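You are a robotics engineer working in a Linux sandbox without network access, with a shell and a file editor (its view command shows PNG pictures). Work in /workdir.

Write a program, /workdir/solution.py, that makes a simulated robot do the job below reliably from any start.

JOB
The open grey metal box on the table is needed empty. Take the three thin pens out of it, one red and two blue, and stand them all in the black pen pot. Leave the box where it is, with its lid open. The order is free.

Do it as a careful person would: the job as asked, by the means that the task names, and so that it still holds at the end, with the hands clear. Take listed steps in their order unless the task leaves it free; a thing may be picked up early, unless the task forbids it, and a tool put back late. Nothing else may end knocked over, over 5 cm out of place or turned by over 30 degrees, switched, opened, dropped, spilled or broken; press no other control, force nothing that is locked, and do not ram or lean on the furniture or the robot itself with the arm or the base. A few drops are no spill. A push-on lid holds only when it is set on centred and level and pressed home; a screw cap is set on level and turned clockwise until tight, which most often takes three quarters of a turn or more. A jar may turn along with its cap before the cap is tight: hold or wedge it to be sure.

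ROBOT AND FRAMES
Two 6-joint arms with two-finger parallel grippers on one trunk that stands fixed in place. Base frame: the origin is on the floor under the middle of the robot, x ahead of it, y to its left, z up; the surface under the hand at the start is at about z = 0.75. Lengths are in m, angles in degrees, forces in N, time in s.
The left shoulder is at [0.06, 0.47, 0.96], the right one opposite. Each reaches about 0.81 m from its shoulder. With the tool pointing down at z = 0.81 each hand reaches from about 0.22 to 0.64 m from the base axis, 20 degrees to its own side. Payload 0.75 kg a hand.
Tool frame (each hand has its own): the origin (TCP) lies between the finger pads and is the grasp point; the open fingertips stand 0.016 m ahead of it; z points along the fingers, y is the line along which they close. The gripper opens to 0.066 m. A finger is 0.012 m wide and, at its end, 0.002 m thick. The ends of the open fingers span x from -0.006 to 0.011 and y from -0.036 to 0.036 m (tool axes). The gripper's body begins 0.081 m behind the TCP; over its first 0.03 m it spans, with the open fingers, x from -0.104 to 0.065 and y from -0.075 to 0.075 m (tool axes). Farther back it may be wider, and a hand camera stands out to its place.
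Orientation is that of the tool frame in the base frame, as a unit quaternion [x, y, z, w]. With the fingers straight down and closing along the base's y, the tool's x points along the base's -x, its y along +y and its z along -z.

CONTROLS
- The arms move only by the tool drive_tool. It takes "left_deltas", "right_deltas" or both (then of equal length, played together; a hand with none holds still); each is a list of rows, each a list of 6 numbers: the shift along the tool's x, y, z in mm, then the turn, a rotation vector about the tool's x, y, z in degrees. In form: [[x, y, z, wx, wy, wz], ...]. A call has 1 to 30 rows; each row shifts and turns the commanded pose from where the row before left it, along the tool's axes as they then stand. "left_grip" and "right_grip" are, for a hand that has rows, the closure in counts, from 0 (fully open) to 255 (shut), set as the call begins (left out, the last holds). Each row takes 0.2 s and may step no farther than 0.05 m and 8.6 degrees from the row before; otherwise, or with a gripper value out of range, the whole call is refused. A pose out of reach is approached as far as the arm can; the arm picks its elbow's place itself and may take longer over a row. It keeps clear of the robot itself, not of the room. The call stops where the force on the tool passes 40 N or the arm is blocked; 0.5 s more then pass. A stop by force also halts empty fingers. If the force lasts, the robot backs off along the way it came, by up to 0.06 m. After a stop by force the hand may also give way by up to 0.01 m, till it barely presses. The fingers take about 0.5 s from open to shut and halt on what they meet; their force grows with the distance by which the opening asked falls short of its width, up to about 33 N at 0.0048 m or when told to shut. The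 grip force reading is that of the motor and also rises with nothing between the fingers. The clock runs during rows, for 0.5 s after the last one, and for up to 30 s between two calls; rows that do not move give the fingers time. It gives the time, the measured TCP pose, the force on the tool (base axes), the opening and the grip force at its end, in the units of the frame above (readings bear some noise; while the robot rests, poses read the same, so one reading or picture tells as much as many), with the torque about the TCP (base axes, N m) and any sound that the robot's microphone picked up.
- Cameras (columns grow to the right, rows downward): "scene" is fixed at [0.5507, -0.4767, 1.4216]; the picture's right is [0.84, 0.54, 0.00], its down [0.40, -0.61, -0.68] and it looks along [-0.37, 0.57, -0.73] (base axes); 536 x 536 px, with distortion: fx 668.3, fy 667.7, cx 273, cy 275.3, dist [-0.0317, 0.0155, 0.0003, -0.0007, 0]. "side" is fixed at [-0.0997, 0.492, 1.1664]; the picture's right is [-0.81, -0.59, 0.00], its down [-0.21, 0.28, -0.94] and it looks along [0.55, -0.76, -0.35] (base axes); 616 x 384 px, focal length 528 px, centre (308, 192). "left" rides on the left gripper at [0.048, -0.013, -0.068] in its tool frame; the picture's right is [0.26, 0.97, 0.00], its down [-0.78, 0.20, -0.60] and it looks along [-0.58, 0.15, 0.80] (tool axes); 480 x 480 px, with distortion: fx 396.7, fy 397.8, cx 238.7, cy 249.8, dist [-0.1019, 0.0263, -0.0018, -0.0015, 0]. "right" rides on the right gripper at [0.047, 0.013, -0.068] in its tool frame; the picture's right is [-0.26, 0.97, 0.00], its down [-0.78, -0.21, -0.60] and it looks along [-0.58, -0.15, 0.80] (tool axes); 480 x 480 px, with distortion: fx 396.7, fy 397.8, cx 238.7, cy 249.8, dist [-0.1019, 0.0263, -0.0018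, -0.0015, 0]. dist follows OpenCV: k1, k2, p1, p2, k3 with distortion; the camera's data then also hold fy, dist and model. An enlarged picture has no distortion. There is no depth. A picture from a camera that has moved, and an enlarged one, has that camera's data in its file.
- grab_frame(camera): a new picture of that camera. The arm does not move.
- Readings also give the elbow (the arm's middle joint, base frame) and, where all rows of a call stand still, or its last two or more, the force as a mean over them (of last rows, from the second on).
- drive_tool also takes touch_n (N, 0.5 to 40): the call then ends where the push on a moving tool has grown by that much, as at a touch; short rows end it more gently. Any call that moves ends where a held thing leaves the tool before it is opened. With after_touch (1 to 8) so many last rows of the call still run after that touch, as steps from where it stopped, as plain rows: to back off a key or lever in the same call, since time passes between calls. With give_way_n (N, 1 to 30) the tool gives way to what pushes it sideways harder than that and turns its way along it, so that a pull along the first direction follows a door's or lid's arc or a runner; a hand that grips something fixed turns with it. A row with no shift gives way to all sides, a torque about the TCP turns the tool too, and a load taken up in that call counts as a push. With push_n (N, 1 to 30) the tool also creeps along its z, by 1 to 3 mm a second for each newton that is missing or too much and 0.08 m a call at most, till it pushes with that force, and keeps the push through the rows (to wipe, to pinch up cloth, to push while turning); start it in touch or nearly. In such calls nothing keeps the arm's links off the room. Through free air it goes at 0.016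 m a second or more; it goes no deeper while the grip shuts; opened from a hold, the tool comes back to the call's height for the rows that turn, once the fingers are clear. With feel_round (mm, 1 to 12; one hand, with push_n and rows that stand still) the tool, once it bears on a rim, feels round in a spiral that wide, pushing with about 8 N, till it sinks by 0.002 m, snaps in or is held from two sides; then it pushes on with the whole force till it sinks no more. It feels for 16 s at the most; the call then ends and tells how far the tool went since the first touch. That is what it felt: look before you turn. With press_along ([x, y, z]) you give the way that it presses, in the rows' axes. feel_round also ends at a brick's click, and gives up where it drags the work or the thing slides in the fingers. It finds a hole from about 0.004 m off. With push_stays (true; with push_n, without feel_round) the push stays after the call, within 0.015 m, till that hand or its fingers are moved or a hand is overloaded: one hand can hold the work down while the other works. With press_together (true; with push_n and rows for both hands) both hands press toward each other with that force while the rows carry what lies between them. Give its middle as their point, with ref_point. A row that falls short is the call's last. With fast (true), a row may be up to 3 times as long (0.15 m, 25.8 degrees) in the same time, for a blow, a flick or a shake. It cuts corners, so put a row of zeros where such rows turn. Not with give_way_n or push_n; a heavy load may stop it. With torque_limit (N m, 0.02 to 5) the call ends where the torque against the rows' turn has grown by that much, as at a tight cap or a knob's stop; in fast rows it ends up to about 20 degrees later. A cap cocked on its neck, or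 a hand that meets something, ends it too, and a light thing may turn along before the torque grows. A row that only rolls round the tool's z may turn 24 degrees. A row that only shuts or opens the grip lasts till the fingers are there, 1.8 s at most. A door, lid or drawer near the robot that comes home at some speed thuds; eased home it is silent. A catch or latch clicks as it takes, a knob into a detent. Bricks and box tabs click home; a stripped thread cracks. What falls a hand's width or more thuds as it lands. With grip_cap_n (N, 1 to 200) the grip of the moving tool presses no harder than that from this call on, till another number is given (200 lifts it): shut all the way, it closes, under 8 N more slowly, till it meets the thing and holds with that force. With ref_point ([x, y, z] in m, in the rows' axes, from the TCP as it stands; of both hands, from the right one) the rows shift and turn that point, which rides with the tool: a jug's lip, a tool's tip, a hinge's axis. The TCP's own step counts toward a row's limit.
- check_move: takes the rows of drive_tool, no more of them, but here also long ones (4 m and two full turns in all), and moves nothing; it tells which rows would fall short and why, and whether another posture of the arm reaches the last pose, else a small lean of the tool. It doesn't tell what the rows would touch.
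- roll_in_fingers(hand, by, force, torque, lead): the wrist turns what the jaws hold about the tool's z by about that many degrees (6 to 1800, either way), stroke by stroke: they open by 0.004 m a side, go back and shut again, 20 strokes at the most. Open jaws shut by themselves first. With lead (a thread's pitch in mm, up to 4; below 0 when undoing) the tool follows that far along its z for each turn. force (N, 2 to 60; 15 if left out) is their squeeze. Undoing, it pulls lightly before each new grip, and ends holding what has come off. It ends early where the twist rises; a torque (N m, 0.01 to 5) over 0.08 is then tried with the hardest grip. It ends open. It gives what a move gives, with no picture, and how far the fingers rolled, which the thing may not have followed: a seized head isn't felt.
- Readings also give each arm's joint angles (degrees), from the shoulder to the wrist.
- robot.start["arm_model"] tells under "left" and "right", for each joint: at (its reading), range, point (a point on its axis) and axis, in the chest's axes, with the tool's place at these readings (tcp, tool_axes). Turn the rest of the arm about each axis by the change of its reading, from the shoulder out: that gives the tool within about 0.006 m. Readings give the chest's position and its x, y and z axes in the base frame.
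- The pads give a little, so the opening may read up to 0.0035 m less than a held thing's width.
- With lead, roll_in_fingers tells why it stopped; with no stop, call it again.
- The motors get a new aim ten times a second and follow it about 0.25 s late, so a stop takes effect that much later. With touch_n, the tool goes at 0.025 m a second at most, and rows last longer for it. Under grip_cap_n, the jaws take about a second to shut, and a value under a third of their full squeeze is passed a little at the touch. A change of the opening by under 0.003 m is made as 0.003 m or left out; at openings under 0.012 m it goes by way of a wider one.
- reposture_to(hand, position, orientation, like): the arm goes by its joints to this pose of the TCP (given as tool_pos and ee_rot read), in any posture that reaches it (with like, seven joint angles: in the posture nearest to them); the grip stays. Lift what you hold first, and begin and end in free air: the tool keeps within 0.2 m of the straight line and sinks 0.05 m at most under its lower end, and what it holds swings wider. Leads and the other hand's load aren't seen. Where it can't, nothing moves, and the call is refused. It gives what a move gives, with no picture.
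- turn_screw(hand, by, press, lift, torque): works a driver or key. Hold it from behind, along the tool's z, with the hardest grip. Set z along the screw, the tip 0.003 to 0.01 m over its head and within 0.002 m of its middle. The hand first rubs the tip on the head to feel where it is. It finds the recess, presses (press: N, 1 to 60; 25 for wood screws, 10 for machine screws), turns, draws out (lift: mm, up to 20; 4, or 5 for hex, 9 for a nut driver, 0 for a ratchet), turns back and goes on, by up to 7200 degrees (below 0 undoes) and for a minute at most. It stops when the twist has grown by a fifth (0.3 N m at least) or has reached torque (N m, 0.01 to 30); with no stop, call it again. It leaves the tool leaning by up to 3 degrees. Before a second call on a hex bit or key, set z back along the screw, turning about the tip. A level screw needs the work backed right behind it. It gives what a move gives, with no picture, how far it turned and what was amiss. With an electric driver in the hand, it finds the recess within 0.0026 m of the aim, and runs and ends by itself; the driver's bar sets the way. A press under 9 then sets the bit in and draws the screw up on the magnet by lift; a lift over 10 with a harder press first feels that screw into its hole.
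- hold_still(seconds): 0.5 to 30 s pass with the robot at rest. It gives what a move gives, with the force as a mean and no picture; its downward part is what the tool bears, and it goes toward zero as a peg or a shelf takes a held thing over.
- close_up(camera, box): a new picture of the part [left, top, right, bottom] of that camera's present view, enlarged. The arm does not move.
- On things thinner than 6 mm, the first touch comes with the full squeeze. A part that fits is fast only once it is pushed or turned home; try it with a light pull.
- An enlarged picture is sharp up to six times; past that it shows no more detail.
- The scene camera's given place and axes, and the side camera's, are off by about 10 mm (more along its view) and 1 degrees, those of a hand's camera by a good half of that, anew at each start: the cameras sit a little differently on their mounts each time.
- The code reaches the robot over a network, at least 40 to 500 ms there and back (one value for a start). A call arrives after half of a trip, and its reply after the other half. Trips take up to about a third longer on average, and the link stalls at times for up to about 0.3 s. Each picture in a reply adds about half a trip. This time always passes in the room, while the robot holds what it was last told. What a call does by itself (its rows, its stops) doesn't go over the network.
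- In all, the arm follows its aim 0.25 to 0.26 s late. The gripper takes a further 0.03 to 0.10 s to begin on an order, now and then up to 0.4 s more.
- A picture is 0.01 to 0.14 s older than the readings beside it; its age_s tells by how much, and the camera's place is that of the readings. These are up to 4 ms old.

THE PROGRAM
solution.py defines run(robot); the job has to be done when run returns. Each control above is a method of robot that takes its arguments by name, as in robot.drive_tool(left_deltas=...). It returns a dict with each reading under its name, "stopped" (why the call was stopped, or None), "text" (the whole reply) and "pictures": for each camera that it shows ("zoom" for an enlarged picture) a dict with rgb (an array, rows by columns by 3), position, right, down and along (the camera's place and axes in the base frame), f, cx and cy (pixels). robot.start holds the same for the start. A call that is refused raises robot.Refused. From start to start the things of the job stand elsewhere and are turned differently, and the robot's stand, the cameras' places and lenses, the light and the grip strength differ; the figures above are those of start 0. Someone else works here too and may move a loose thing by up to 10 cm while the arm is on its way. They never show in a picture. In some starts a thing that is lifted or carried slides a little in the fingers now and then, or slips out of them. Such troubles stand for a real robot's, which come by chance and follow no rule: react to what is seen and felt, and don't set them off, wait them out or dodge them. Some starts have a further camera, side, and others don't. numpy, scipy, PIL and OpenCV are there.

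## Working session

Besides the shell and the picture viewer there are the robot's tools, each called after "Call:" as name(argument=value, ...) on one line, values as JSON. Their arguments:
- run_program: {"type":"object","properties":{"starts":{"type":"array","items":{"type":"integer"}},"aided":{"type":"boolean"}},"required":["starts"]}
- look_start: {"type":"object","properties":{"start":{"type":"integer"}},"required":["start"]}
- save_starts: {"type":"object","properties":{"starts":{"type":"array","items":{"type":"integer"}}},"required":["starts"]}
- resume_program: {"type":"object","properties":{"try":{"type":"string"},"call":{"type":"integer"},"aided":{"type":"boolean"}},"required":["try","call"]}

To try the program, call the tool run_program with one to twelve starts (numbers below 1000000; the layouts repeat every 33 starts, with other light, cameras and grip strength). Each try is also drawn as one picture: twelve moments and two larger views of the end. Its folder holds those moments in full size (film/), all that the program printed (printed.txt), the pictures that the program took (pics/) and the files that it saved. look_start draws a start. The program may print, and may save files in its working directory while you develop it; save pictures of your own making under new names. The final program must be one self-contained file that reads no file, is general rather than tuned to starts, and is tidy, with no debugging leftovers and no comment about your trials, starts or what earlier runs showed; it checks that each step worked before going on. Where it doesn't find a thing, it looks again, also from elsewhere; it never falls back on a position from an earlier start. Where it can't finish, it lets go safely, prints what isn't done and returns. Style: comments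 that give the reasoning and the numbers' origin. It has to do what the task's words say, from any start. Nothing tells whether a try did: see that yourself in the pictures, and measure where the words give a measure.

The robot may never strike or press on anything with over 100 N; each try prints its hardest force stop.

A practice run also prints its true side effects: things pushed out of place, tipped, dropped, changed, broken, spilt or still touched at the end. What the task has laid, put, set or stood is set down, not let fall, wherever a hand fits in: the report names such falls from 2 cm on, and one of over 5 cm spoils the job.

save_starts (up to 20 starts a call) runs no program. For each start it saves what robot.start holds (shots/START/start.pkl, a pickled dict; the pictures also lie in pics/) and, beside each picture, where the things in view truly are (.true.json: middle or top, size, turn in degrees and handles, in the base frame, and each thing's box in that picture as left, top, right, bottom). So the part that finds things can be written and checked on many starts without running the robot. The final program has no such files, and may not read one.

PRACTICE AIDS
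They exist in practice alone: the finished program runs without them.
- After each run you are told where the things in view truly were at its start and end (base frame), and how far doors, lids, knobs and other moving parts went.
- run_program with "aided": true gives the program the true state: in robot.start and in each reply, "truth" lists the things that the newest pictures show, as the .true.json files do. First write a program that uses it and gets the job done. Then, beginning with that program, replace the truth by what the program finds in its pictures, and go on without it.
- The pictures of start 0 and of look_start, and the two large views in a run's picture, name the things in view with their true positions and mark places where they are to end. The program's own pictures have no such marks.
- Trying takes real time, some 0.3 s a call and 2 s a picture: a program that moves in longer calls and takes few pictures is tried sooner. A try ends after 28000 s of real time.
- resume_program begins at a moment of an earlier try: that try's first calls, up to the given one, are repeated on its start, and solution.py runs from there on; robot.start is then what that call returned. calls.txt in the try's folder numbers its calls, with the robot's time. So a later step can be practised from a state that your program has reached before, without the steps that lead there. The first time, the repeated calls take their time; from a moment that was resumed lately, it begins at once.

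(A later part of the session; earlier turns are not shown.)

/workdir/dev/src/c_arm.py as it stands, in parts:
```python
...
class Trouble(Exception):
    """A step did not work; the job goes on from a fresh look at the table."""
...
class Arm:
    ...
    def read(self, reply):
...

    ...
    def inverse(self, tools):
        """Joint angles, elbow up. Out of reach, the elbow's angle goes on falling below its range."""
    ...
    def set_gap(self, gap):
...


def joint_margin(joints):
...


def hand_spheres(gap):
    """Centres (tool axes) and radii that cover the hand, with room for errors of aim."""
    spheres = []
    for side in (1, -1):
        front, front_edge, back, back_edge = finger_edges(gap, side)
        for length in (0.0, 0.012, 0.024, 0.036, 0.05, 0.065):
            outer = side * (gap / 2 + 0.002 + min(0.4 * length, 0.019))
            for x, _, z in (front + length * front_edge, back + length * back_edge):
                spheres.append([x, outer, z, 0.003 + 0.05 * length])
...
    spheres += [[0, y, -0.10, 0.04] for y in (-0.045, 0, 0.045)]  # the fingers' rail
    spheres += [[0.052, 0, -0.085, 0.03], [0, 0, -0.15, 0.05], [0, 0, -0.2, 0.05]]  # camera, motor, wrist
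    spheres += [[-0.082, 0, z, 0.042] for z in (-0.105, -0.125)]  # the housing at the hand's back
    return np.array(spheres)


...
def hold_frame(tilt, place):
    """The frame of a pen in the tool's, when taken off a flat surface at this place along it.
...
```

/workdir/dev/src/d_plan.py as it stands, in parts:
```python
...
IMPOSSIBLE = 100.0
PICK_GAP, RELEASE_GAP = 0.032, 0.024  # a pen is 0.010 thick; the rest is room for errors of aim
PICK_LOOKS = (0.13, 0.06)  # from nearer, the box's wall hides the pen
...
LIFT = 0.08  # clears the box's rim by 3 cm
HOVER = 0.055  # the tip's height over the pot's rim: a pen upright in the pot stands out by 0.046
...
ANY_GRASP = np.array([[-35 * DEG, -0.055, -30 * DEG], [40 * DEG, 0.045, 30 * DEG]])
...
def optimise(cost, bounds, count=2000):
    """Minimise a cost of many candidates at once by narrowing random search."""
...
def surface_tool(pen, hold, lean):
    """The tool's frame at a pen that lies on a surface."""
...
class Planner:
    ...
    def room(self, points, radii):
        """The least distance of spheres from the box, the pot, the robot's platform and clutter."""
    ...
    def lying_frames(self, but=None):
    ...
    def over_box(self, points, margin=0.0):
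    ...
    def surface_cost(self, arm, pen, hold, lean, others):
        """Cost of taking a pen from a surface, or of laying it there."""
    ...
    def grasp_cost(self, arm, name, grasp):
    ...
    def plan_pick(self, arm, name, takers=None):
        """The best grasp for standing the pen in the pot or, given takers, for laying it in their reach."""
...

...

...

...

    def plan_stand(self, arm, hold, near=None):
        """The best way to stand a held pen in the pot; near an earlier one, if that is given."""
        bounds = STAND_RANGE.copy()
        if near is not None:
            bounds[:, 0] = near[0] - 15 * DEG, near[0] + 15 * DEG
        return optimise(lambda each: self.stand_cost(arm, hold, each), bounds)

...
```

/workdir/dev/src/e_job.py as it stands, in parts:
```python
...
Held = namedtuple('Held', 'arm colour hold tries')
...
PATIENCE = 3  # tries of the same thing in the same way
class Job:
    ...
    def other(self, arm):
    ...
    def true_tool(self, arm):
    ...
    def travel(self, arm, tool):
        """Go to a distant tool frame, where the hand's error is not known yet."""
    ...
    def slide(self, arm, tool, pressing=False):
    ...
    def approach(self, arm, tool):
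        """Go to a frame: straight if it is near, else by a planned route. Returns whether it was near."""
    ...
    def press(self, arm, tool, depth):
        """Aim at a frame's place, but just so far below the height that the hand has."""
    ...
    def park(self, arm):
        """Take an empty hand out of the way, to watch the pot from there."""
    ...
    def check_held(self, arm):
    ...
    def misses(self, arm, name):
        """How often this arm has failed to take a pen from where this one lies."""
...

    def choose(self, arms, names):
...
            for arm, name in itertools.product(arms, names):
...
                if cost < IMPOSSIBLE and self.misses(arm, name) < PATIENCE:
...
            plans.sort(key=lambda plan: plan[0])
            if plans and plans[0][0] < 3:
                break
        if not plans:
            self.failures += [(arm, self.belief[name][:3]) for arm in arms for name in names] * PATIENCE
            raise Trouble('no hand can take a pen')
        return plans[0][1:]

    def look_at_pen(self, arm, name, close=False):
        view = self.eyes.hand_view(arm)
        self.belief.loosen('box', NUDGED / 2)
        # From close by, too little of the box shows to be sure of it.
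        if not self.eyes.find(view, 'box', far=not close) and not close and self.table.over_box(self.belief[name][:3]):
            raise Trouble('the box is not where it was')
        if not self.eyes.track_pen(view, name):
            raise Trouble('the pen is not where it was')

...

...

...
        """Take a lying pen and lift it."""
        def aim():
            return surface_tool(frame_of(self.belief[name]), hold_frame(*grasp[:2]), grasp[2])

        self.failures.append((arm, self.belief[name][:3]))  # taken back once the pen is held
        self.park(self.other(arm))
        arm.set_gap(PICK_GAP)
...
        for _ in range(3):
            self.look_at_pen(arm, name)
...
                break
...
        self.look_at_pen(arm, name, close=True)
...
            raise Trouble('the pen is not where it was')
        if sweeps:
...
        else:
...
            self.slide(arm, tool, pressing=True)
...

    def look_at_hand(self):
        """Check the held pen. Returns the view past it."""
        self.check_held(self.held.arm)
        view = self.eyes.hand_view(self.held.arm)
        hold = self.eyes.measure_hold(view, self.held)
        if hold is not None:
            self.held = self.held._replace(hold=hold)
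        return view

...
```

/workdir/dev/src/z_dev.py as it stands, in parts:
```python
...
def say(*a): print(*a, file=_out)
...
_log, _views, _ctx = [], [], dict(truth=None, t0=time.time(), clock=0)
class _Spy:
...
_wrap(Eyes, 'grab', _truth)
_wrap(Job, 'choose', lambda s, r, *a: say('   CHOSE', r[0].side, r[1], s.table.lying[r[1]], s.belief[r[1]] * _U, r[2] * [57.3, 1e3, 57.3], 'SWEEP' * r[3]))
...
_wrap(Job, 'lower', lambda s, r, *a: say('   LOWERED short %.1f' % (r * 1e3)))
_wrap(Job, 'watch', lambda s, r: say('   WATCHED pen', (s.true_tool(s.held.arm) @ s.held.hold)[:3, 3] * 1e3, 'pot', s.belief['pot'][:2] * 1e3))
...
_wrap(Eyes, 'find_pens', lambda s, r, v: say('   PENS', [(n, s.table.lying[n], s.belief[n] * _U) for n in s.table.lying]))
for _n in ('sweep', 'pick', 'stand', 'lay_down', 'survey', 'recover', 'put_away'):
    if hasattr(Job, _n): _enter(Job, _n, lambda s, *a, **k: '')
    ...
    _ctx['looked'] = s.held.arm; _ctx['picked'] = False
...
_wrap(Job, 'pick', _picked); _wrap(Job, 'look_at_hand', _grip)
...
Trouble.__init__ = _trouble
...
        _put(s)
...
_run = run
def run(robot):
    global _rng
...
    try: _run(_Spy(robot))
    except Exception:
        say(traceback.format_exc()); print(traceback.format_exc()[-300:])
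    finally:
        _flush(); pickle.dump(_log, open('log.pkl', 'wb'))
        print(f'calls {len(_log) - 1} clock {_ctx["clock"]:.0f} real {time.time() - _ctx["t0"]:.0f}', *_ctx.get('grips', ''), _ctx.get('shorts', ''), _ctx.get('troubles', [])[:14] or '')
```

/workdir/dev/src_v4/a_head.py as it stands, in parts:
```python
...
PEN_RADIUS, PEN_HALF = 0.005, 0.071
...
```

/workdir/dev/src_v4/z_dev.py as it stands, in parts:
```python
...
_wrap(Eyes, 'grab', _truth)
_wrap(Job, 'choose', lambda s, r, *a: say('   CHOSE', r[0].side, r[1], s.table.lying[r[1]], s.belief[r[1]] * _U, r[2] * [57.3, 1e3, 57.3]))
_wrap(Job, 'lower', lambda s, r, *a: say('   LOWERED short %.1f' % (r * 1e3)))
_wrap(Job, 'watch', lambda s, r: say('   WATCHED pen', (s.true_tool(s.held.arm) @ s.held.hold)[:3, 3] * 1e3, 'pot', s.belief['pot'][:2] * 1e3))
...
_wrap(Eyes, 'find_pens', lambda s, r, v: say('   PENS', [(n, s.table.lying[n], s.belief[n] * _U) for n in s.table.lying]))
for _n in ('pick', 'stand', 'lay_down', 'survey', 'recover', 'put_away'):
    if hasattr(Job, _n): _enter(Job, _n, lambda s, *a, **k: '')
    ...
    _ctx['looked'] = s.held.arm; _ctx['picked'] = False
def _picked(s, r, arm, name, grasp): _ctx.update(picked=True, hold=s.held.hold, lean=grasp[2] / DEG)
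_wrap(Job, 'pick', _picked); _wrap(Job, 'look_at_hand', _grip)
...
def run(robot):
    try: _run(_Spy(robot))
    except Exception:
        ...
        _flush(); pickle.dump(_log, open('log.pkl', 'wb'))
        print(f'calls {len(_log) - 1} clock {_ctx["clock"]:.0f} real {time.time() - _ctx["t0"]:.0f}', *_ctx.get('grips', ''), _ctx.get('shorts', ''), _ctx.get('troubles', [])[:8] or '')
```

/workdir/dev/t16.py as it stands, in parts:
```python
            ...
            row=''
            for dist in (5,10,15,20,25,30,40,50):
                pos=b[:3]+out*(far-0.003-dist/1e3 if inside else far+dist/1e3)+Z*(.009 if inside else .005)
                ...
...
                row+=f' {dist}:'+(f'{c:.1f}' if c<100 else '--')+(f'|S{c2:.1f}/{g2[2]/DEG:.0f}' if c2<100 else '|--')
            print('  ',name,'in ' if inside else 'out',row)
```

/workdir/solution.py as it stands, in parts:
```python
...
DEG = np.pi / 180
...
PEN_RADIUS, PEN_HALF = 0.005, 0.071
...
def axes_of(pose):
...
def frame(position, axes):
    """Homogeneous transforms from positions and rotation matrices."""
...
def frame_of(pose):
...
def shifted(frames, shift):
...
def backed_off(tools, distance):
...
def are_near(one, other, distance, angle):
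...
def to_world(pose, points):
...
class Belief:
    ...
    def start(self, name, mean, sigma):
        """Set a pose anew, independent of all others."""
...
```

```bash
cd /workdir && cp -r dev/src dev/src_v4 && python - <<'EOF'
p='dev/src/c_arm.py';s=open(p).read()
s=s.replace('''    spheres += [[0, y, -0.10, 0.04] for y in''','''        spheres.append([0.004, side * gap / 4, 0.011, 0.004])  # nothing else may come between the fingers
    spheres += [[0, y, -0.10, 0.04] for y in''')
open(p,'w').write(s)

p='dev/src/d_plan.py';s=open(p).read()
s=s.replace('''LIFT = 0.08 ''','''# To reach a pen at a wall, the hand leans as much as a finger's back slopes, with a gap so narrow
# that the upper fingertip still gets behind the pen. It then sweeps the pen to where it can straighten.
SWEEP_LEAN, SWEEP_GAP, SWEEP = 27 * DEG, 0.019, 0.035
LIFT = 0.08 ''')
s=s.replace('''    def plan_stand(self''','''    def swept(self, name, grasp, share=1.0):
        """The frame of a pen that is swept toward the side that the hand leans to."""
        pen = frame_of(self.belief[name])
        return shifted(pen, -np.sign(grasp[..., 2:]) * share * SWEEP * pen[:3, 1])

    def plan_sweep(self, arm, name):
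        """The best grasp for a pen that lies close beside a wall or another pen."""
        def cost(grasp):
            pen, hold, lean = self.swept(name, grasp), hold_frame(grasp[:, 0], grasp[:, 1]), grasp[:, 2]
            way = np.stack([self.swept(name, grasp, share)[:, :3, 3] for share in (0.25, 0.5, 0.75)], 1)
            return (self.surface_cost(arm, pen, hold, lean, []) + IMPOSSIBLE * (self.room(way, PEN_RADIUS) < 0)
                    + self.surface_cost(arm, pen, hold, lean / 3, self.lying_frames(name)))

        # Pushed near its middle, the pen moves aside rather than turning.
        return min((optimise(cost, [[-20 * DEG, -0.02, lean], [30 * DEG, 0.02, lean]], 300)
                    for lean in (SWEEP_LEAN, -SWEEP_LEAN)), key=lambda plan: plan[1])

    def plan_stand(self''')
open(p,'w').write(s)

p='dev/src/e_job.py';s=open(p).read()
a=s.index("    def choose(self");b=s.index("    def look_at_pen(self")
s=s[:a]+'''    def choose(self, arms, names):
        """The easiest pick. A pen is laid down on the way, or swept aside, only if that is clearly easier."""
        table, plans = self.table, []
        for way, extra in (('direct', 0), ('relay', 2), ('sweep', 1)):
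            takers = table.takers(self.arms) if way == 'relay' else None
            for arm, name in itertools.product(arms, names):
                grasp, cost = table.plan_sweep(arm, name) if way == 'sweep' else table.plan_pick(arm, name, takers)
                if cost < IMPOSSIBLE and self.misses(arm, name) < PATIENCE:
                    plans.append((cost + extra + self.misses(arm, name), arm, name, grasp, way == 'sweep'))
            plans.sort(key=lambda plan: plan[0])
            if plans and plans[0][0] < 3:
                break
        if not plans:
            self.failures += [(arm, self.belief[name][:3]) for arm in arms for name in names] * PATIENCE
            raise Trouble('no hand can take a pen')
        return plans[0][1:]

'''+s[b:]
a=s.index("    def pick(self");b=s.index("    def look_at_hand(self")
s=s[:a]+'''    def sweep(self, arm, name, grasp):
        """Hook the fingers over a pen and draw it aside. Returns the tool's frame at the end."""
        def tool(share):
            lean = grasp[2] * (1 - share * 2 / 3)
            return surface_tool(self.table.swept(name, grasp, share), hold_frame(*grasp[:2]), lean)

        arm.set_gap(SWEEP_GAP)
        # A wall that is in the way guides the finger down; the soft arm gives.
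        for distance in (0.025, 0.012, 0.0):
            self.slide(arm, backed_off(tool(0), distance), pressing=True)
        for share in (0, 0.3, 0.6, 1):
            self.press(arm, tool(share), 0.004)
        return tool(1)

    def pick(self, arm, name, grasp, sweeps):
        """Take a lying pen and lift it."""
        def aim():
            return surface_tool(frame_of(self.belief[name]), hold_frame(*grasp[:2]), grasp[2])

        self.failures.append((arm, self.belief[name][:3]))  # taken back once the pen is held
        self.park(self.other(arm))
        arm.set_gap(PICK_GAP)
        self.travel(arm, backed_off(aim(), PICK_LOOKS[0]))
        for _ in range(3):
            self.look_at_pen(arm, name)
            if sweeps or self.table.grasp_cost(arm, name, grasp) > 3:
                grasp, sweeps = self.choose([arm], [name])[2:]
            if are_near(backed_off(aim(), PICK_LOOKS[0]), self.true_tool(arm), 0.035, 20 * DEG):
                break
            self.approach(arm, backed_off(aim(), PICK_LOOKS[0]))
        self.slide(arm, backed_off(aim(), PICK_LOOKS[1]))
        before = aim()
        self.look_at_pen(arm, name, close=True)
        tool = aim()
        if not are_near(before, tool, 0.025, 15 * DEG):
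            raise Trouble('the pen is not where it was')
        if sweeps:
            tool = self.sweep(arm, name, grasp)
        else:
            self.slide(arm, backed_off(tool, 0.018))
            self.slide(arm, tool, pressing=True)
        # The fingertips must get past the pen's middle, so they are sent a little into what it lies on.
        # A leaning hand rests on one finger, and can go deeper once that has come nearer to the pen.
        for gap in (0.018, 0):
            self.press(arm, tool, 0.004)
            arm.set_gap(gap)
        self.check_held(arm)
        self.failures.pop()
        self.held = Held(arm, self.table.lying.pop(name), hold_frame(*grasp[:2]), 0)
        self.slide(arm, shifted(tool, LIFT * Z))

'''+s[b:]
open(p,'w').write(s)

p='dev/src/z_dev.py';s=open(p).read()
s=s.replace("def _picked(s, r, arm, name, grasp): _ctx.update(picked=True, hold=s.held.hold, lean=grasp[2] / DEG)",
"def _picked(s, r, arm, name, grasp, sweeps): _ctx.update(picked=True, hold=s.held.hold, lean=grasp[2] / DEG)")
s=s.replace("r[2] * [57.3, 1e3, 57.3]))\n_wrap(Job, 'lower'","r[2] * [57.3, 1e3, 57.3], 'SWEEP' * r[3]))\n_wrap(Planner, 'plan_sweep', lambda s, r, arm, name: r[1] < 100 and say('   plan_sweep', arm.side, name, r[0] * [57.3, 1e3, 57.3], 'cost %.2f' % r[1]))\n_wrap(Job, 'lower'")
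s=s.replace("for _n in ('pick', ","for _n in ('sweep', 'pick', ")
s=s.replace("_run = run\n",'''STRESS = os.environ.get('NOPE', '@@STRESS@@')
_rng = np.random.default_rng(0)
def _drop(s, what):
    arm = s.held.arm; arm.set_gap(0.018); s.held = None; _ctx['drops'] = _ctx.get('drops', 0) + 1
    raise Trouble('T-' + what)
if STRESS == 'wall':
    ATTEMPTS = 24
    _put = Job.put_away
    def _put_away(s):
        if _ctx.get('drops', 0) < 2 and not _ctx.get('skip'):
            s.look_at_hand(); arm = s.held.arm; box = s.belief['box']; pen = s.true_tool(arm) @ s.held.hold
            if s.table.over_box(pen[:3, 3]) and abs(pen[0, 0]) > 0.95:
                side = np.sign(arm.shoulder[1]) * (1 if _rng.random() < 0.7 else -1)
                goal = frame(to_world(box, np.array([0, side * (0.122 - _rng.uniform(0.007, 0.016)), 0.052])), axes_of(box)) @ np.linalg.inv(s.held.hold)
                if joint_margin(arm.inverse(goal)) > 4 * DEG:
                    s.approach(arm, shifted(goal, 0.03 * Z)); s.slide(arm, shifted(goal, 0.012 * Z)); s.slide(arm, goal)
                    _drop(s, 'wall')
        _put(s)
    Job.put_away = _put_away
if STRESS == 'travel':
    ATTEMPTS = 26
    _move = Job.move
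    def _moved(s, arm, path, **k):
        if s.held and s.held.arm is arm and k.get('step') and len(path) > 10 and _ctx.get('drops', 0) < 3:
            _move(s, arm, path[:int(len(path) * _rng.uniform(0.15, 0.9))], **k); _drop(s, 'travel')
        _move(s, arm, path, **k)
    Job.move = _moved
if STRESS == 'moved':
    _choose = Job.choose
    def _chosen(s, arms, names):
        if len(arms) == 2 and _ctx.get('drops', 0) < 3:
            kind = ['pot', 'box', 'pen'][(_ctx.get('drops', 0) + _ctx.setdefault('k0', _rng.integers(3))) % 3]; _ctx['drops'] = _ctx.get('drops', 0) + 1
            a = _rng.uniform(0, 6.28); d = _rng.uniform(0.05, 0.1) * np.array([np.cos(a), np.sin(a)])
            if kind == 'box': d[0] = -abs(d[0])
            if kind == 'pen': d[0] *= 0.1; d[1] *= 0.4
            for n in {'pot': ['pot'], 'box': ['box', *s.table.lying], 'pen': list(s.table.lying)}[kind]: s.belief.mean[s.belief.slots[n][:2]] += d
            say('   FALSIFIED', kind, d * 1e3); _ctx.setdefault('troubles', []).append(f'{len(_log) - 1}:T-{kind}{np.round(d * 1e3)}')
        return _choose(s, arms, names)
    Job.choose = _chosen
_run = run
''')
s=s.replace("    try: _run(_Spy(robot))","    global _rng\n    _rng = np.random.default_rng(int(abs(robot.start['left_tool_pos'][0] * 1e4 + robot.start['right_tool_pos'][2] * 1e8)))\n    try: _run(_Spy(robot))")
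s=s.replace("_ctx.get('troubles', [])[:8]","_ctx.get('troubles', [])[:14]")
open(p,'w').write(s)
EOF
cat > dev/build.sh <<'EOF'
#!/bin/sh
cd /workdir
if [ "$1" = final ]; then cat dev/src/[a-e]_*.py > solution.py; else cat dev/src/[a-e]_*.py dev/src/z_dev.py | sed "s/@@STRESS@@/$1/" > solution.py; fi
python -m py_compile solution.py && wc -l solution.py
EOF
sed -i "s/                row+=f' {dist}:'+(f'{c:.1f}\/{g\[2\]\/DEG:.0f}' if c<100 else '--')/                g2,c2=min((P.plan_sweep(arm,'p') for arm in job.arms),key=lambda x:x[1])\n                row+=f' {dist}:'+(f'{c:.1f}' if c<100 else '--')+(f'|S{c2:.1f}\/{g2[2]\/DEG:.0f}' if c2<100 else '|--')/" dev/t16.py; dev/build.sh wall; OMP_NUM_THREADS=1 python dev/t16.py 7 4
```

```text
1664 solution.py
7 [450. 175.] [484. -61.]
   right in   5:--|S1.9/-27 10:--|S1.8/-27 15:--|S1.8/-27 20:--|S1.8/-27 25:1.6|S1.8/-27 30:1.0|S1.8/-27 40:0.2|S1.8/-27 50:0.0|S1.8/-27
   right out  5:--|-- 10:--|-- 15:--|-- 20:--|-- 25:2.3|-- 30:1.3|-- 40:0.2|-- 50:0.0|--
   left in   5:--|S1.9/27 10:--|S1.8/27 15:--|S1.8/27 20:--|S1.8/27 25:1.6|S1.8/27 30:1.0|S1.8/27 40:0.2|S1.8/27 50:0.0|S1.8/27
   left out  5:--|S2.0/-27 10:--|S1.8/-27 15:--|S1.8/-27 20:--|S1.8/-27 25:1.6|S1.8/-27 30:1.0|S1.8/-27 40:0.3|S1.8/-27 50:0.0|S1.8/-27
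   front in   5:--|-- 10:--|-- 15:--|-- 20:--|-- 25:1.6|-- 30:1.0|-- 40:0.2|-- 50:0.0|--
   front out  5:--|-- 10:--|-- 15:--|-- 20:--|-- 25:2.3|-- 30:1.2|-- 40:0.3|-- 50:0.0|--
   back in   5:--|-- 10:--|-- 15:--|S2.9/-27 20:--|-- 25:1.6|-- 30:1.0|-- 40:0.5|-- 50:0.2|--
4 [450.   7.] [ 350. -262.]
   right in   5:--|-- 10:--|-- 15:--|-- 20:--|-- 25:2.3|-- 30:1.2|-- 40:0.3|S3.6/-27 50:0.0|S3.0/-27
   right out  5:--|-- 10:--|-- 15:--|-- 20:--|-- 25:1.7|-- 30:1.0|-- 40:0.3|-- 50:0.0|--
   left in   5:--|-- 10:--|-- 15:--|-- 20:--|-- 25:2.0|-- 30:1.1|-- 40:0.2|-- 50:0.0|--
   left out  5:--|S2.0/-27 10:--|S1.8/-27 15:--|S1.8/-27 20:--|S1.8/-27 25:1.6|S1.8/-27 30:1.0|S1.8/-27 40:0.3|S1.8/-27 50:0.0|S1.8/-27
   front in   5:--|-- 10:--|-- 15:--|-- 20:--|-- 25:2.3|-- 30:1.3|-- 40:0.3|-- 50:0.0|--
   front out  5:--|S2.9/-27 10:--|-- 15:--|-- 20:--|-- 25:1.6|-- 30:1.0|-- 40:0.3|-- 50:0.0|--
   back in   5:--|-- 10:--|-- 15:--|S3.2/-27 20:--|-- 25:1.8|-- 30:1.1|-- 40:0.6|-- 50:0.3|--
```

```bash
cd /workdir && python - <<'EOF'
p='dev/src/d_plan.py';s=open(p).read()
s=s.replace('''        # Pushed near its middle, the pen moves aside rather than turning.
        return min((optimise(cost, [[-20 * DEG, -0.02, lean], [30 * DEG, 0.02, lean]], 300)
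                    for lean in (SWEEP_LEAN, -SWEEP_LEAN)), key=lambda plan: plan[1])
''','''        return min((optimise(cost, np.c_[ANY_GRASP[:, :2], [lean, lean]], 300) for lean in (SWEEP_LEAN, -SWEEP_LEAN)),
                   key=lambda plan: plan[1])
''')
s=s.replace('''                    + self.surface_cost(arm, pen, hold, lean / 3, self.lying_frames(name)))
''','''                    + self.surface_cost(arm, pen, hold, lean / 3, self.lying_frames(name))
                    + (grasp[:, 1] / PEN_HALF) ** 2)  # pushed near its middle, the pen turns least
''')
open(p,'w').write(s)
EOF
sed -i 's/for dist in (5,10,15,20,25,30,40,50)/for dist in (5,12,20,25)/; s/|S{c2:.1f}\/{g2\[2\]\/DEG:.0f}/|S{c2:.1f}\/{g2[0]\/DEG:.0f},{g2[1]*1e3:.0f},{g2[2]\/DEG:.0f}/' dev/t16.py; OMP_NUM_THREADS=1 python dev/t16.py 7 4 0 6 16
```

```text
7 [450. 175.] [484. -61.]
   right in   5:--|S2.0/7,-19,-27 12:--|S1.9/7,-19,-27 20:--|S1.9/7,-19,-27 25:1.6|S1.9/7,-19,-27
   right out  5:--|S2.5/40,-54,27 12:--|S2.1/40,-26,27 20:--|S2.1/40,-25,27 25:2.3|S2.1/40,-24,27
   left in   5:--|S2.0/7,-20,27 12:--|S1.9/7,-18,27 20:--|S1.9/7,-18,27 25:1.6|S1.9/7,-18,27
   left out  5:--|S2.0/8,-20,-27 12:--|S1.9/8,-18,-27 20:--|S1.9/8,-19,-27 25:1.6|S1.9/8,-19,-27
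   front in   5:--|-- 12:--|-- 20:--|-- 25:1.6|--
   front out  5:--|S3.4/-35,27,-27 12:--|-- 20:--|-- 25:2.3|--
   back in   5:--|-- 12:--|S3.1/-5,1,-27 20:--|-- 25:1.6|--
4 [450.   7.] [ 350. -262.]
   right in   5:--|-- 12:--|-- 20:--|-- 25:2.3|--
   right out  5:--|-- 12:--|-- 20:--|-- 25:1.7|--
   left in   5:--|S4.0/33,45,27 12:--|-- 20:--|-- 25:2.0|--
   left out  5:--|S2.1/6,-22,-27 12:--|S1.9/7,-21,-27 20:--|S1.9/7,-21,-27 25:1.6|S1.9/7,-20,-27
   front in   5:--|-- 12:--|-- 20:--|-- 25:2.3|--
   front out  5:--|S2.9/3,-2,-27 12:--|-- 20:--|-- 25:1.6|--
   back in   5:--|-- 12:--|S3.4/13,-36,-27 20:--|-- 25:1.8|--
0 [400.  50.] [ 377. -154.]
   right in   5:--|S2.2/7,-19,-27 12:--|S2.0/7,-17,-27 20:--|S2.0/8,-16,-27 25:1.6|S1.9/8,-17,-27
   right out  5:--|-- 12:--|-- 20:--|-- 25:--|--
   left in   5:--|S2.2/11,-34,27 12:--|S2.1/12,-32,27 20:--|S2.2/14,-30,27 25:1.6|S2.4/14,-30,27
   left out  5:--|S1.9/-1,-0,-27 12:--|S1.8/3,0,-27 20:--|S1.8/1,0,-27 25:1.6|S1.8/1,0,-27
   front in   5:--|-- 12:--|-- 20:--|-- 25:1.7|--
   front out  5:--|-- 12:--|-- 20:--|-- 25:--|--
   back in   5:--|-- 12:--|S3.4/13,-38,-27 20:--|-- 25:1.7|--
6 [496.  50.] [ 471. -235.]
   right in   5:--|-- 12:--|-- 20:--|S3.5/17,-27,-27 25:2.2|S3.1/16,-28,-27
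   right out  5:--|-- 12:--|-- 20:--|-- 25:--|--
   left in   5:--|S3.6/30,45,27 12:--|S3.7/32,45,27 20:--|-- 25:1.9|--
   left out  5:--|S2.8/12,-55,-27 12:--|S2.6/12,-55,-27 20:--|S2.6/12,-55,-27 25:--|S2.6/12,-55,-27
   front in   5:--|-- 12:--|-- 20:--|-- 25:2.6|--
   front out  5:--|S2.1/18,-8,-27 12:--|S1.8/18,-5,-27 20:--|S1.8/18,-4,-27 25:1.7|S1.8/18,-3,-27
   back in   5:--|-- 12:--|-- 20:--|-- 25:1.9|--
16 [450. -72.] [ 436. -344.]
   right in   5:--|S2.2/11,-33,-27 12:--|S2.2/13,-31,-27 20:--|S2.3/14,-30,-27 25:1.7|S2.5/16,-28,-27
   right out  5:--|-- 12:--|-- 20:--|-- 25:--|--
   left in   5:--|S2.3/10,-34,27 12:--|S2.2/10,-35,27 20:--|S2.1/7,-17,27 25:1.7|S2.0/8,-17,27
   left out  5:--|S2.1/7,-22,-27 12:--|S1.9/7,-21,-27 20:--|S1.9/7,-21,-27 25:1.6|S1.9/7,-22,-27
   front in   5:--|-- 12:--|-- 20:--|-- 25:1.8|--
   front out  5:--|S2.9/2,0,-27 12:--|-- 20:--|-- 25:1.6|--
   back in   5:--|-- 12:--|S2.8/7,-9,-27 20:--|-- 25:1.6|--
```

```bash
cd /workdir && dev/build.sh wall
```

```text
1664 solution.py
```

Call:
run_program(starts=[7,16,0,10,31,9], aided=true)

```text
start 7: the program ran to its end; ended at 580 s after 254 calls; force stops 0; side effects: none; picture: runs/020_start7/film.png
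truly, at the start (base frame, m): pen middle [0.45, 0.125, 0.759], turned 0.0 degrees; pen pot top [0.484, -0.061, 0.754], turned -158.0 degrees; pen middle [0.45, 0.175, 0.759], turned 0.0 degrees; pen middle [0.45, 0.225, 0.759], turned 0.0 degrees; cash box hook middle [0.359, 0.264, 0.782], turned to 70.0 degrees (shut 0.0, open 70.0); cash box lid middle [0.58, 0.175, 0.883], turned to 105.0 degrees (shut 0.0, open 105.0); cash box middle [0.452, 0.175, 0.776], turned -90.0 degrees; pen pot middle [0.484, -0.061, 0.799], turned -158.0 degrees
truly, at the end (base frame, m): pen middle [0.496, -0.054, 0.814], turned 138.0 degrees; pen pot top [0.484, -0.061, 0.754], turned -158.0 degrees; pen middle [0.487, -0.065, 0.813], turned 146.0 degrees; pen middle [0.48, -0.077, 0.814], turned 149.0 degrees; cash box hook middle [0.363, 0.255, 0.782], turned to 70.0 degrees (shut 0.0, open 70.0)
truly, parts that move: cash box hook turns from 0 (shut) to 70 (open) degrees: 70 at the start, 70 to 70 on the way, 70 at the end; cash box lid turns from 0 (shut) to 105 (open) degrees: 105 at the start, 105 to 105 on the way, 105 at the end
calls 254 clock 580 real 679 l1/11.4/-1.4 l-4/11.4/-2.2 l0/11.4/0.1 l27/11.8/-2.8 l-0/8.7/-2.1 l-3/11.4/-1.3 r10/10.6/-1.8 [1, 1, 0] ['33:T-wall', '55:T-wall']

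start 16: the program ran to its end; ended at 442 s after 199 calls; force stops 0; side effects: none; picture: runs/020_start16/film.png
truly, at the start (base frame, m): pen middle [0.45, -0.122, 0.759], turned 0.0 degrees; pen pot top [0.436, -0.344, 0.754], turned 115.0 degrees; pen middle [0.45, -0.072, 0.759], turned 0.0 degrees; pen middle [0.45, -0.022, 0.759], turned 0.0 degrees; pen pot middle [0.436, -0.344, 0.799], turned 115.0 degrees; cash box hook middle [0.359, 0.017, 0.782], turned to 70.0 degrees (shut 0.0, open 70.0); small flat parcel middle [0.626, -0.394, 0.761], turned -108.0 degrees; long flat parcel middle [0.686, -0.406, 0.814], turned -54.0 degrees; cash box middle [0.452, -0.072, 0.776], turned -90.0 degrees; cash box lid middle [0.58, -0.072, 0.883], turned to 105.0 degrees (shut 0.0, open 105.0); red basket middle [0.71, -0.46, 0.81], turned -90.0 degrees; square parcel middle [0.648, -0.581, 0.77], turned -95.0 degrees; thin stick parcel middle [0.693, -0.522, 0.766], turned -18.0 degrees; big parcel middle [0.77, -0.407, 0.786], turned -90.0 degrees; tiny parcel middle [0.734, -0.585, 0.761], turned -1.0 degrees
truly, at the end (base frame, m): pen middle [0.455, -0.337, 0.816], turned 127.0 degrees; pen pot top [0.436, -0.344, 0.754], turned 115.0 degrees; pen middle [0.443, -0.345, 0.813], turned 134.0 degrees; pen middle [0.434, -0.354, 0.814], turned 140.0 degrees; pen pot middle [0.436, -0.344, 0.799], turned 115.0 degrees; long flat parcel middle [0.686, -0.406, 0.814], turned -54.0 degrees; small flat parcel middle [0.626, -0.394, 0.761], turned -108.0 degrees; red basket middle [0.71, -0.46, 0.81], turned -90.0 degrees; thin stick parcel middle [0.693, -0.522, 0.766], turned -18.0 degrees; cash box lid middle [0.58, -0.071,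 0.883], turned to 105.0 degrees (shut 0.0, open 105.0)
truly, parts that move: cash box hook turns from 0 (shut) to 70 (open) degrees: 70 at the start, 70 to 70 on the way, 70 at the end; cash box lid turns from 0 (shut) to 105 (open) degrees: 105 at the start, 105 to 105 on the way, 105 at the end
calls 199 clock 442 real 495 r-0/11.5/-0.9 r2/11.2/-1.0 r-0/11.5/-0.1 r4/10.6/-1.1 r-27/8.0/-1.0 r-0/11.8/-0.4 [3, 0, -1] ['38:T-wall', '62:T-wall']

start 0: the program ran to its end; ended at 673 s after 247 calls; force stops 0; side effects: none; picture: runs/020_start0/film.png
truly, at the start (base frame, m): pen middle [0.4, 0.0, 0.759], turned 0.0 degrees; pen pot top [0.377, -0.154, 0.754], turned -100.0 degrees; pen middle [0.4, 0.05, 0.759], turned 0.0 degrees; pen middle [0.4, 0.1, 0.759], turned 0.0 degrees; cash box hook middle [0.309, 0.139, 0.782], turned to 70.0 degrees (shut 0.0, open 70.0); pen pot middle [0.377, -0.154, 0.799], turned -100.0 degrees; cash box lid middle [0.53, 0.05, 0.883], turned to 105.0 degrees (shut 0.0, open 105.0); cash box middle [0.402, 0.05, 0.776], turned -90.0 degrees; left drawer of the table middle [0.498, 0.26, 0.655], slid to 0.0 (shut 0.0, open 0.31); right drawer of the table middle [0.498, -0.34, 0.655], slid to 0.0 (shut 0.0, open 0.31)
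truly, at the end (base frame, m): pen middle [0.401, -0.064, 0.76], turned 0.0 degrees; pen pot top [0.377, -0.154, 0.754], turned -100.0 degrees; pen middle [0.382, -0.158, 0.812], turned 167.0 degrees; pen middle [0.386, -0.144, 0.814], turned 162.0 degrees
truly, parts that move: cash box hook turns from 0 (shut) to 70 (open) degrees: 70 at the start, 70 to 70 on the way, 70 at the end; cash box lid turns from 0 (shut) to 105 (open) degrees: 105 at the start, 105 to 105 on the way, 105 at the end; left drawer of the table slides from 0 (shut) to 310 (open) mm: 0 at the start, 0 to 0 on the way, 0 at the end; right drawer of the table slides from 0 (shut) to 310 (open) mm: 0 at the start, 0 to 0 on the way, 0 at the end
calls 247 clock 673 real 745 r1/11.6/0.2 l-3/12.0/-2.0 l-1/9.0/0.2 [5, 1] ['30:LOST', '54:T-wall', '150:there is no pen in the left hand', '175:there is no pen in the left hand', '186:no hand can take a pen', '192:no hand can take a pen', '205:the pen is not where it was', '221:the pen is not where it was', '232:no hand can take a pen']

start 10: the program ran to its end; ended at 787 s after 261 calls; force stops 0; side effects: none; picture: runs/020_start10/film.png
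truly, at the start (base frame, m): pen middle [0.45, 0.118, 0.759], turned 0.0 degrees; pen pot top [0.365, -0.035, 0.754], turned 132.0 degrees; pen middle [0.45, 0.168, 0.759], turned 0.0 degrees; pen middle [0.45, 0.218, 0.759], turned 0.0 degrees; pen pot middle [0.365, -0.035, 0.799], turned 132.0 degrees; cash box hook middle [0.359, 0.257, 0.782], turned to 70.0 degrees (shut 0.0, open 70.0); cash box lid middle [0.58, 0.168, 0.883], turned to 105.0 degrees (shut 0.0, open 105.0); cash box middle [0.452, 0.168, 0.776], turned -90.0 degrees
truly, at the end (base frame, m): pen middle [0.457, 0.286, 0.764], turned 1.0 degrees; pen pot top [0.365, -0.035, 0.754], turned 132.0 degrees; pen middle [0.362, -0.045, 0.813], turned 134.0 degrees; pen middle [0.461, 0.275, 0.758], turned 9.0 degrees; cash box lid middle [0.581, 0.17, 0.883], turned to 105.0 degrees (shut 0.0, open 105.0); cash box hook middle [0.36, 0.261, 0.782], turned to 70.0 degrees (shut 0.0, open 70.0); cash box middle [0.452, 0.171, 0.776], turned -90.0 degrees
truly, parts that move: cash box hook turns from 0 (shut) to 70 (open) degrees: 70 at the start, 70 to 70 on the way, 70 at the end; cash box lid turns from 0 (shut) to 105 (open) degrees: 105 at the start, 105 to 105 on the way, 105 at the end
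Not done: a blue pen is not in the pot.
Not done: a blue pen is not in the pot.
calls 261 clock 787 real 983 l2/9.9/-0.1 l-1/11.6/-0.7 l-0/11.6/0.0 [1] ['33:T-wall', '57:T-wall', '129:the pen is not where it was', '161:the pen is not where it was', '193:the pen is not where it was', '222:no hand can take a pen']

start 31: the program ran to its end; ended at 492 s after 208 calls; force stops 0; side effects: none; picture: runs/020_start31/film.png
truly, at the start (base frame, m): pen middle [0.45, -0.129, 0.759], turned 0.0 degrees; pen pot top [0.404, -0.28, 0.754], turned -80.0 degrees; pen middle [0.45, -0.079, 0.759], turned 0.0 degrees; pen middle [0.45, -0.029, 0.759], turned 0.0 degrees; cash box hook middle [0.359, 0.01, 0.782], turned to 70.0 degrees (shut 0.0, open 70.0); pen pot middle [0.404, -0.28, 0.799], turned -80.0 degrees; cash box middle [0.452, -0.079, 0.776], turned -90.0 degrees; cash box lid middle [0.58, -0.079, 0.883], turned to 105.0 degrees (shut 0.0, open 105.0); small flat parcel middle [0.626, -0.395, 0.761], turned -108.0 degrees; long flat parcel middle [0.686, -0.407, 0.814], turned -54.0 degrees
truly, at the end (base frame, m): pen middle [0.419, -0.282, 0.814], turned 108.0 degrees; pen pot top [0.404, -0.28, 0.754], turned -80.0 degrees; pen middle [0.399, -0.282, 0.816], turned 109.0 degrees; pen middle [0.4, -0.289, 0.814], turned 129.0 degrees; pen pot middle [0.404, -0.28, 0.799], turned -80.0 degrees
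truly, parts that move: cash box hook turns from 0 (shut) to 70 (open) degrees: 70 at the start, 70 to 70 on the way, 70 at the end; cash box lid turns from 0 (shut) to 105 (open) degrees: 105 at the start, 105 to 105 on the way, 105 at the end
calls 208 clock 492 real 566 r-0/9.1/-0.8 r0/11.3/-0.9 r2/11.0/-0.4 r-27/11.5/-0.6 r-27/9.1/2.0 [0, 2, 1] ['35:T-wall', '57:T-wall']

start 9: the program ran to its end; ended at 400 s after 189 calls; force stops 0; side effects: none; picture: runs/020_start9/film.png
truly, at the start (base frame, m): pen middle [0.45, 0.192, 0.759], turned 0.0 degrees; pen pot top [0.347, 0.004, 0.754], turned 165.0 degrees; pen middle [0.45, 0.242, 0.759], turned 0.0 degrees; pen middle [0.45, 0.292, 0.759], turned 0.0 degrees; pen pot middle [0.347, 0.004, 0.799], turned 165.0 degrees; cash box hook middle [0.359, 0.331, 0.782], turned to 70.0 degrees (shut 0.0, open 70.0); cash box lid middle [0.58, 0.242, 0.883], turned to 105.0 degrees (shut 0.0, open 105.0); cash box middle [0.452, 0.242, 0.776], turned -90.0 degrees
truly, at the end (base frame, m): pen middle [0.347, -0.004, 0.813], turned 106.0 degrees; pen pot top [0.352, 0.002, 0.754], turned 166.0 degrees; pen middle [0.372, -0.002, 0.817], turned 94.0 degrees; pen middle [0.359, -0.002, 0.812], turned 103.0 degrees; cash box hook middle [0.359, 0.333, 0.782], turned to 70.0 degrees (shut 0.0, open 70.0); cash box lid middle [0.58, 0.243, 0.883], turned to 105.0 degrees (shut 0.0, open 105.0)
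truly, parts that move: cash box hook turns from 0 (shut) to 70 (open) degrees: 70 at the start, 70 to 70 on the way, 70 at the end; cash box lid turns from 0 (shut) to 105 (open) degrees: 105 at the start, 105 to 105 on the way, 105 at the end
calls 189 clock 400 real 450 l-0/10.8/-1.4 l1/11.2/-1.5 l-0/11.5/-1.5 l-4/11.2/-2.4 l-18/11.9/-2.1 [10, -3, -3] ['32:T-wall', '56:T-wall', '150:LOST']
```

```bash
cd /workdir && grep -v "fit@\|go@\|gap@\|plan_stand\|WATCH\|truth" runs/020_start0/say.txt | sed -n '/^\[54\]/,$p' | cut -c1-170 | grep -v "PENS \[\]" | head -70; echo; sed -n '/^\[14[0-9] t=.*sweep/,/TROUBLE/p' runs/020_start0/say.txt | cut -c1-200 | head -20
```

```text
[54] TROUBLE T-wall
[54 t=140] recover 
[56 t=145] survey 
   PENS [('red 0', 'red', array([392.4,  45.7, 759. ,   0. ,   0. ,  -0.4])), ('blue 0', 'blue', array([391.9,  95.5, 759.1,   0. ,   0. ,  -0.4]))]
   plan_pick left red 0 False [ 11.  -44.7  -3.3] cost 0.20
   plan_pick left blue 0 False [  8.3 -48.    0. ] cost 0.25
   plan_pick right red 0 False [  7.9 -47.3   6.5] cost 0.39
   plan_pick right blue 0 False [ 11.5 -39.9  16.8] cost 1.38
   CHOSE left red 0 red [392.4  45.7 759.    0.    0.   -0.4] [ 11.  -44.7  -3.3] 
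[60 t=155] pick 
[74 t=189] put_away 
[75 t=189] stand 
   LOWERED short 4.9
   INPOT 1 of 1 [('red', array([ 381.2, -160.7,  811.6]), 35, 167)]
   plan_pick left blue 0 False [ 11.  -43.4  -1.5] cost 0.69
   plan_pick right blue 0 False [ 11.7 -40.5  16.7] cost 2.22
   CHOSE left blue 0 blue [395.4  98.2 759.1   0.    0.   -0.2] [ 11.  -43.4  -1.5] 
[94 t=222] pick 
[108 t=255] put_away 
[109 t=255] stand 
   LOWERED short 1.1
   INPOT 2 of 2 [('red', array([ 382.8, -160.3,  811.7]), 35, 166), ('blue', array([ 386.7, -148.2,  812.2]), 33, 161)]
[127 t=286] survey 
   PENS [('blue 0', 'blue', array([399.7, -67.9, 759. ,   0. ,   0.1,   0.2]))]
   plan_sweep left blue 0 [  8.2 -17.  -27. ] cost 2.12
   CHOSE left blue 0 blue [399.7 -67.9 759.    0.    0.1   0.2] [  8.2 -17.  -27. ] SWEEP
[132 t=302] pick 
   plan_sweep left blue 0 [  8.5 -15.5 -27. ] cost 2.05
   CHOSE left blue 0 blue [399.1 -64.3 759.1   0.    0.2  -0.1] [  8.5 -15.5 -27. ] SWEEP
[138 t=327] sweep 
[150] TROUBLE there is no pen in the left hand
[150 t=346] recover 
[152 t=352] survey 
   PENS [('blue 0', 'blue', array([401.9, -61.5, 759. ,  -0. ,   0.2,   0.2]))]
   plan_sweep left blue 0 [  8.6 -17.  -27. ] cost 2.04
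   CHOSE left blue 0 blue [401.9 -61.5 759.   -0.    0.2   0.2] [  8.6 -17.  -27. ] SWEEP
[157 t=363] pick 
   plan_sweep left blue 0 [  8.2 -16.3 -27. ] cost 2.00
   CHOSE left blue 0 blue [400.6 -57.9 759.   -0.    0.2   0.3] [  8.2 -16.3 -27. ] SWEEP
[163 t=389] sweep 
[175] TROUBLE there is no pen in the left hand
[175 t=408] recover 
[177 t=414] survey 
   PENS [('blue 0', 'blue', array([402.5, -65. , 759. ,   0. ,   0.2,   0.1]))]
   plan_sweep left blue 0 [  8.4 -17.9 -27. ] cost 2.09
   CHOSE left blue 0 blue [402.5 -65.  759.    0.    0.2   0.1] [  8.4 -17.9 -27. ] SWEEP
[182 t=426] pick 
   plan_sweep left blue 0 [  8.1 -16.5 -27. ] cost 2.06
[186] TROUBLE no hand can take a pen
[186 t=446] recover 
[187 t=453] survey 
   PENS [('blue 0', 'blue', array([403. , -64.9, 759. ,  -0. ,   0.1,  -0.1]))]
   plan_sweep left blue 0 [  8.4 -17.7 -27. ] cost 2.10
[192] TROUBLE no hand can take a pen
[192 t=464] recover 
[192 t=464] survey 
   PENS [('blue 0', 'blue', array([403. , -64.7, 759. ,  -0. ,   0.1,   0.2]))]
   PENS [('blue 0', 'blue', array([402.4, -64. , 759.1,  -0. ,  -0. ,   0.7]))]
   PENS [('blue 0', 'blue', array([400.9, -62.6, 759.1,  -0. ,  -0.1,   0.5]))]
   INPOT 1 of 2 [('blue', array([ 391.5, -159. ,  813.4]), 43, -93)]
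   PENS [('blue 0', 'blue', array([ 394.1, -153.5,  764.7,    0. ,   46.4,  158.6]))]
   plan_pick right blue 0 True [ 40.  -55.   -6.6] cost 1.60
   CHOSE right blue 0 blue [ 394.1 -153.5  764.7    0.    46.4  158.6] [ 40.  -55.   -6.6] 
[200 t=495] pick 
[205] TROUBLE the pen is not where it was
[205 t=520] recover 
[206 t=523] survey 
   PENS [('blue 0', 'blue', array([402.1, -63.7, 759. ,  -0. ,   0. ,   0.6]))]
   PENS [('blue 0', 'blue', array([400.9, -61.9, 759.1,  -0. ,  -0.1,   1. ]))]
   INPOT 0 of 2 []
```

```bash
cd /workdir && grep -v "fit@\|go@\|gap@\|plan_stand\|WATCH" runs/020_start10/say.txt | sed -n '/^\[57\]/,/^\[161\]/p' | cut -c1-190 | grep -v "PENS \[\]" | awk '!(/truth/ && seen++>1)' | head -40
```

```text
[57] TROUBLE T-wall
[57 t=139] recover 
[59 t=144] survey 
   truth [('pen', [0.457, 0.286, 0.764], 1.0, 36), ('pen', [0.451, 0.166, 0.758], 0.0, 54), ('pen', [0.461, 0.275, 0.758], 9.0, 54), ('box', [0.452, 0.17, 0.776], -90.0, 0)]
   PENS [('red 0', 'red', array([466.9, 165.7, 759. ,   0. ,   0.2,   0.6]))]
   plan_pick left red 0 False [  6.3 -50.   -0. ] cost 0.01
   CHOSE left red 0 red [466.9 165.7 759.    0.    0.2   0.6] [  6.3 -50.   -0. ] 
[63 t=154] pick 
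   truth [('pen', [0.457, 0.286, 0.764], 1.0, 36), ('pen', [0.451, 0.166, 0.758], 0.0, 54), ('pen', [0.461, 0.275, 0.758], 9.0, 54), ('box', [0.452, 0.17, 0.776], -90.0, 0), ('pot', [0.365, 
[76 t=186] put_away 
[77 t=186] stand 
   LOWERED short 1.3
   INPOT 1 of 1 [('red', array([371.2, -45. , 811.8]), 34, 133)]
[97 t=214] survey 
   INPOT 0 of 1 []
   INPOT 1 of 1 [('red', array([370.7, -44.9, 813. ]), 34, 133)]
   INPOT 1 of 1 [('red', array([371.5, -45.5, 812.8]), 34, 134)]
   INPOT 1 of 1 [('red', array([370. , -45. , 812.6]), 33, 134)]
   INPOT 1 of 1 [('red', array([373.1, -41.3, 812.6]), 35, 103)]
   INPOT 0 of 1 []
   PENS [('blue 0', 'blue', array([421.9, 275.9, 776.6,  -0. , -10.3, 181. ]))]
   plan_sweep left blue 0 [-11.9   0.  -27. ] cost 1.80
   CHOSE left blue 0 blue [421.9 275.9 776.6  -0.  -10.3 181. ] [-11.9   0.  -27. ] SWEEP
[126 t=314] pick 
[129] TROUBLE the pen is not where it was
[129 t=331] recover 
[130 t=334] survey 
   INPOT 0 of 1 []
   INPOT 1 of 1 [('red', array([369.2, -45.4, 812.8]), 35, 133)]
   INPOT 1 of 1 [('red', array([369.8, -45.4, 813. ]), 34, 134)]
   INPOT 1 of 1 [('red', array([368.6, -45.3, 812.4]), 34, 133)]
   INPOT 0 of 1 []
   INPOT 0 of 1 []
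   PENS [('blue 0', 'blue', array([410.8, 281.9, 789.5,  -0. , -37.2, 163.3]))]
   plan_pick left blue 0 True [-31.9  41.1  -7.6] cost 1.92
   plan_sweep left blue 0 [-35.   43.5 -27. ] cost 2.56
   CHOSE left blue 0 blue [410.8 281.9 789.5  -0.  -37.2 163.3] [-35.   43.5 -27. ] SWEEP
[158 t=427] pick 
[161] TROUBLE the pen is not where it was
```

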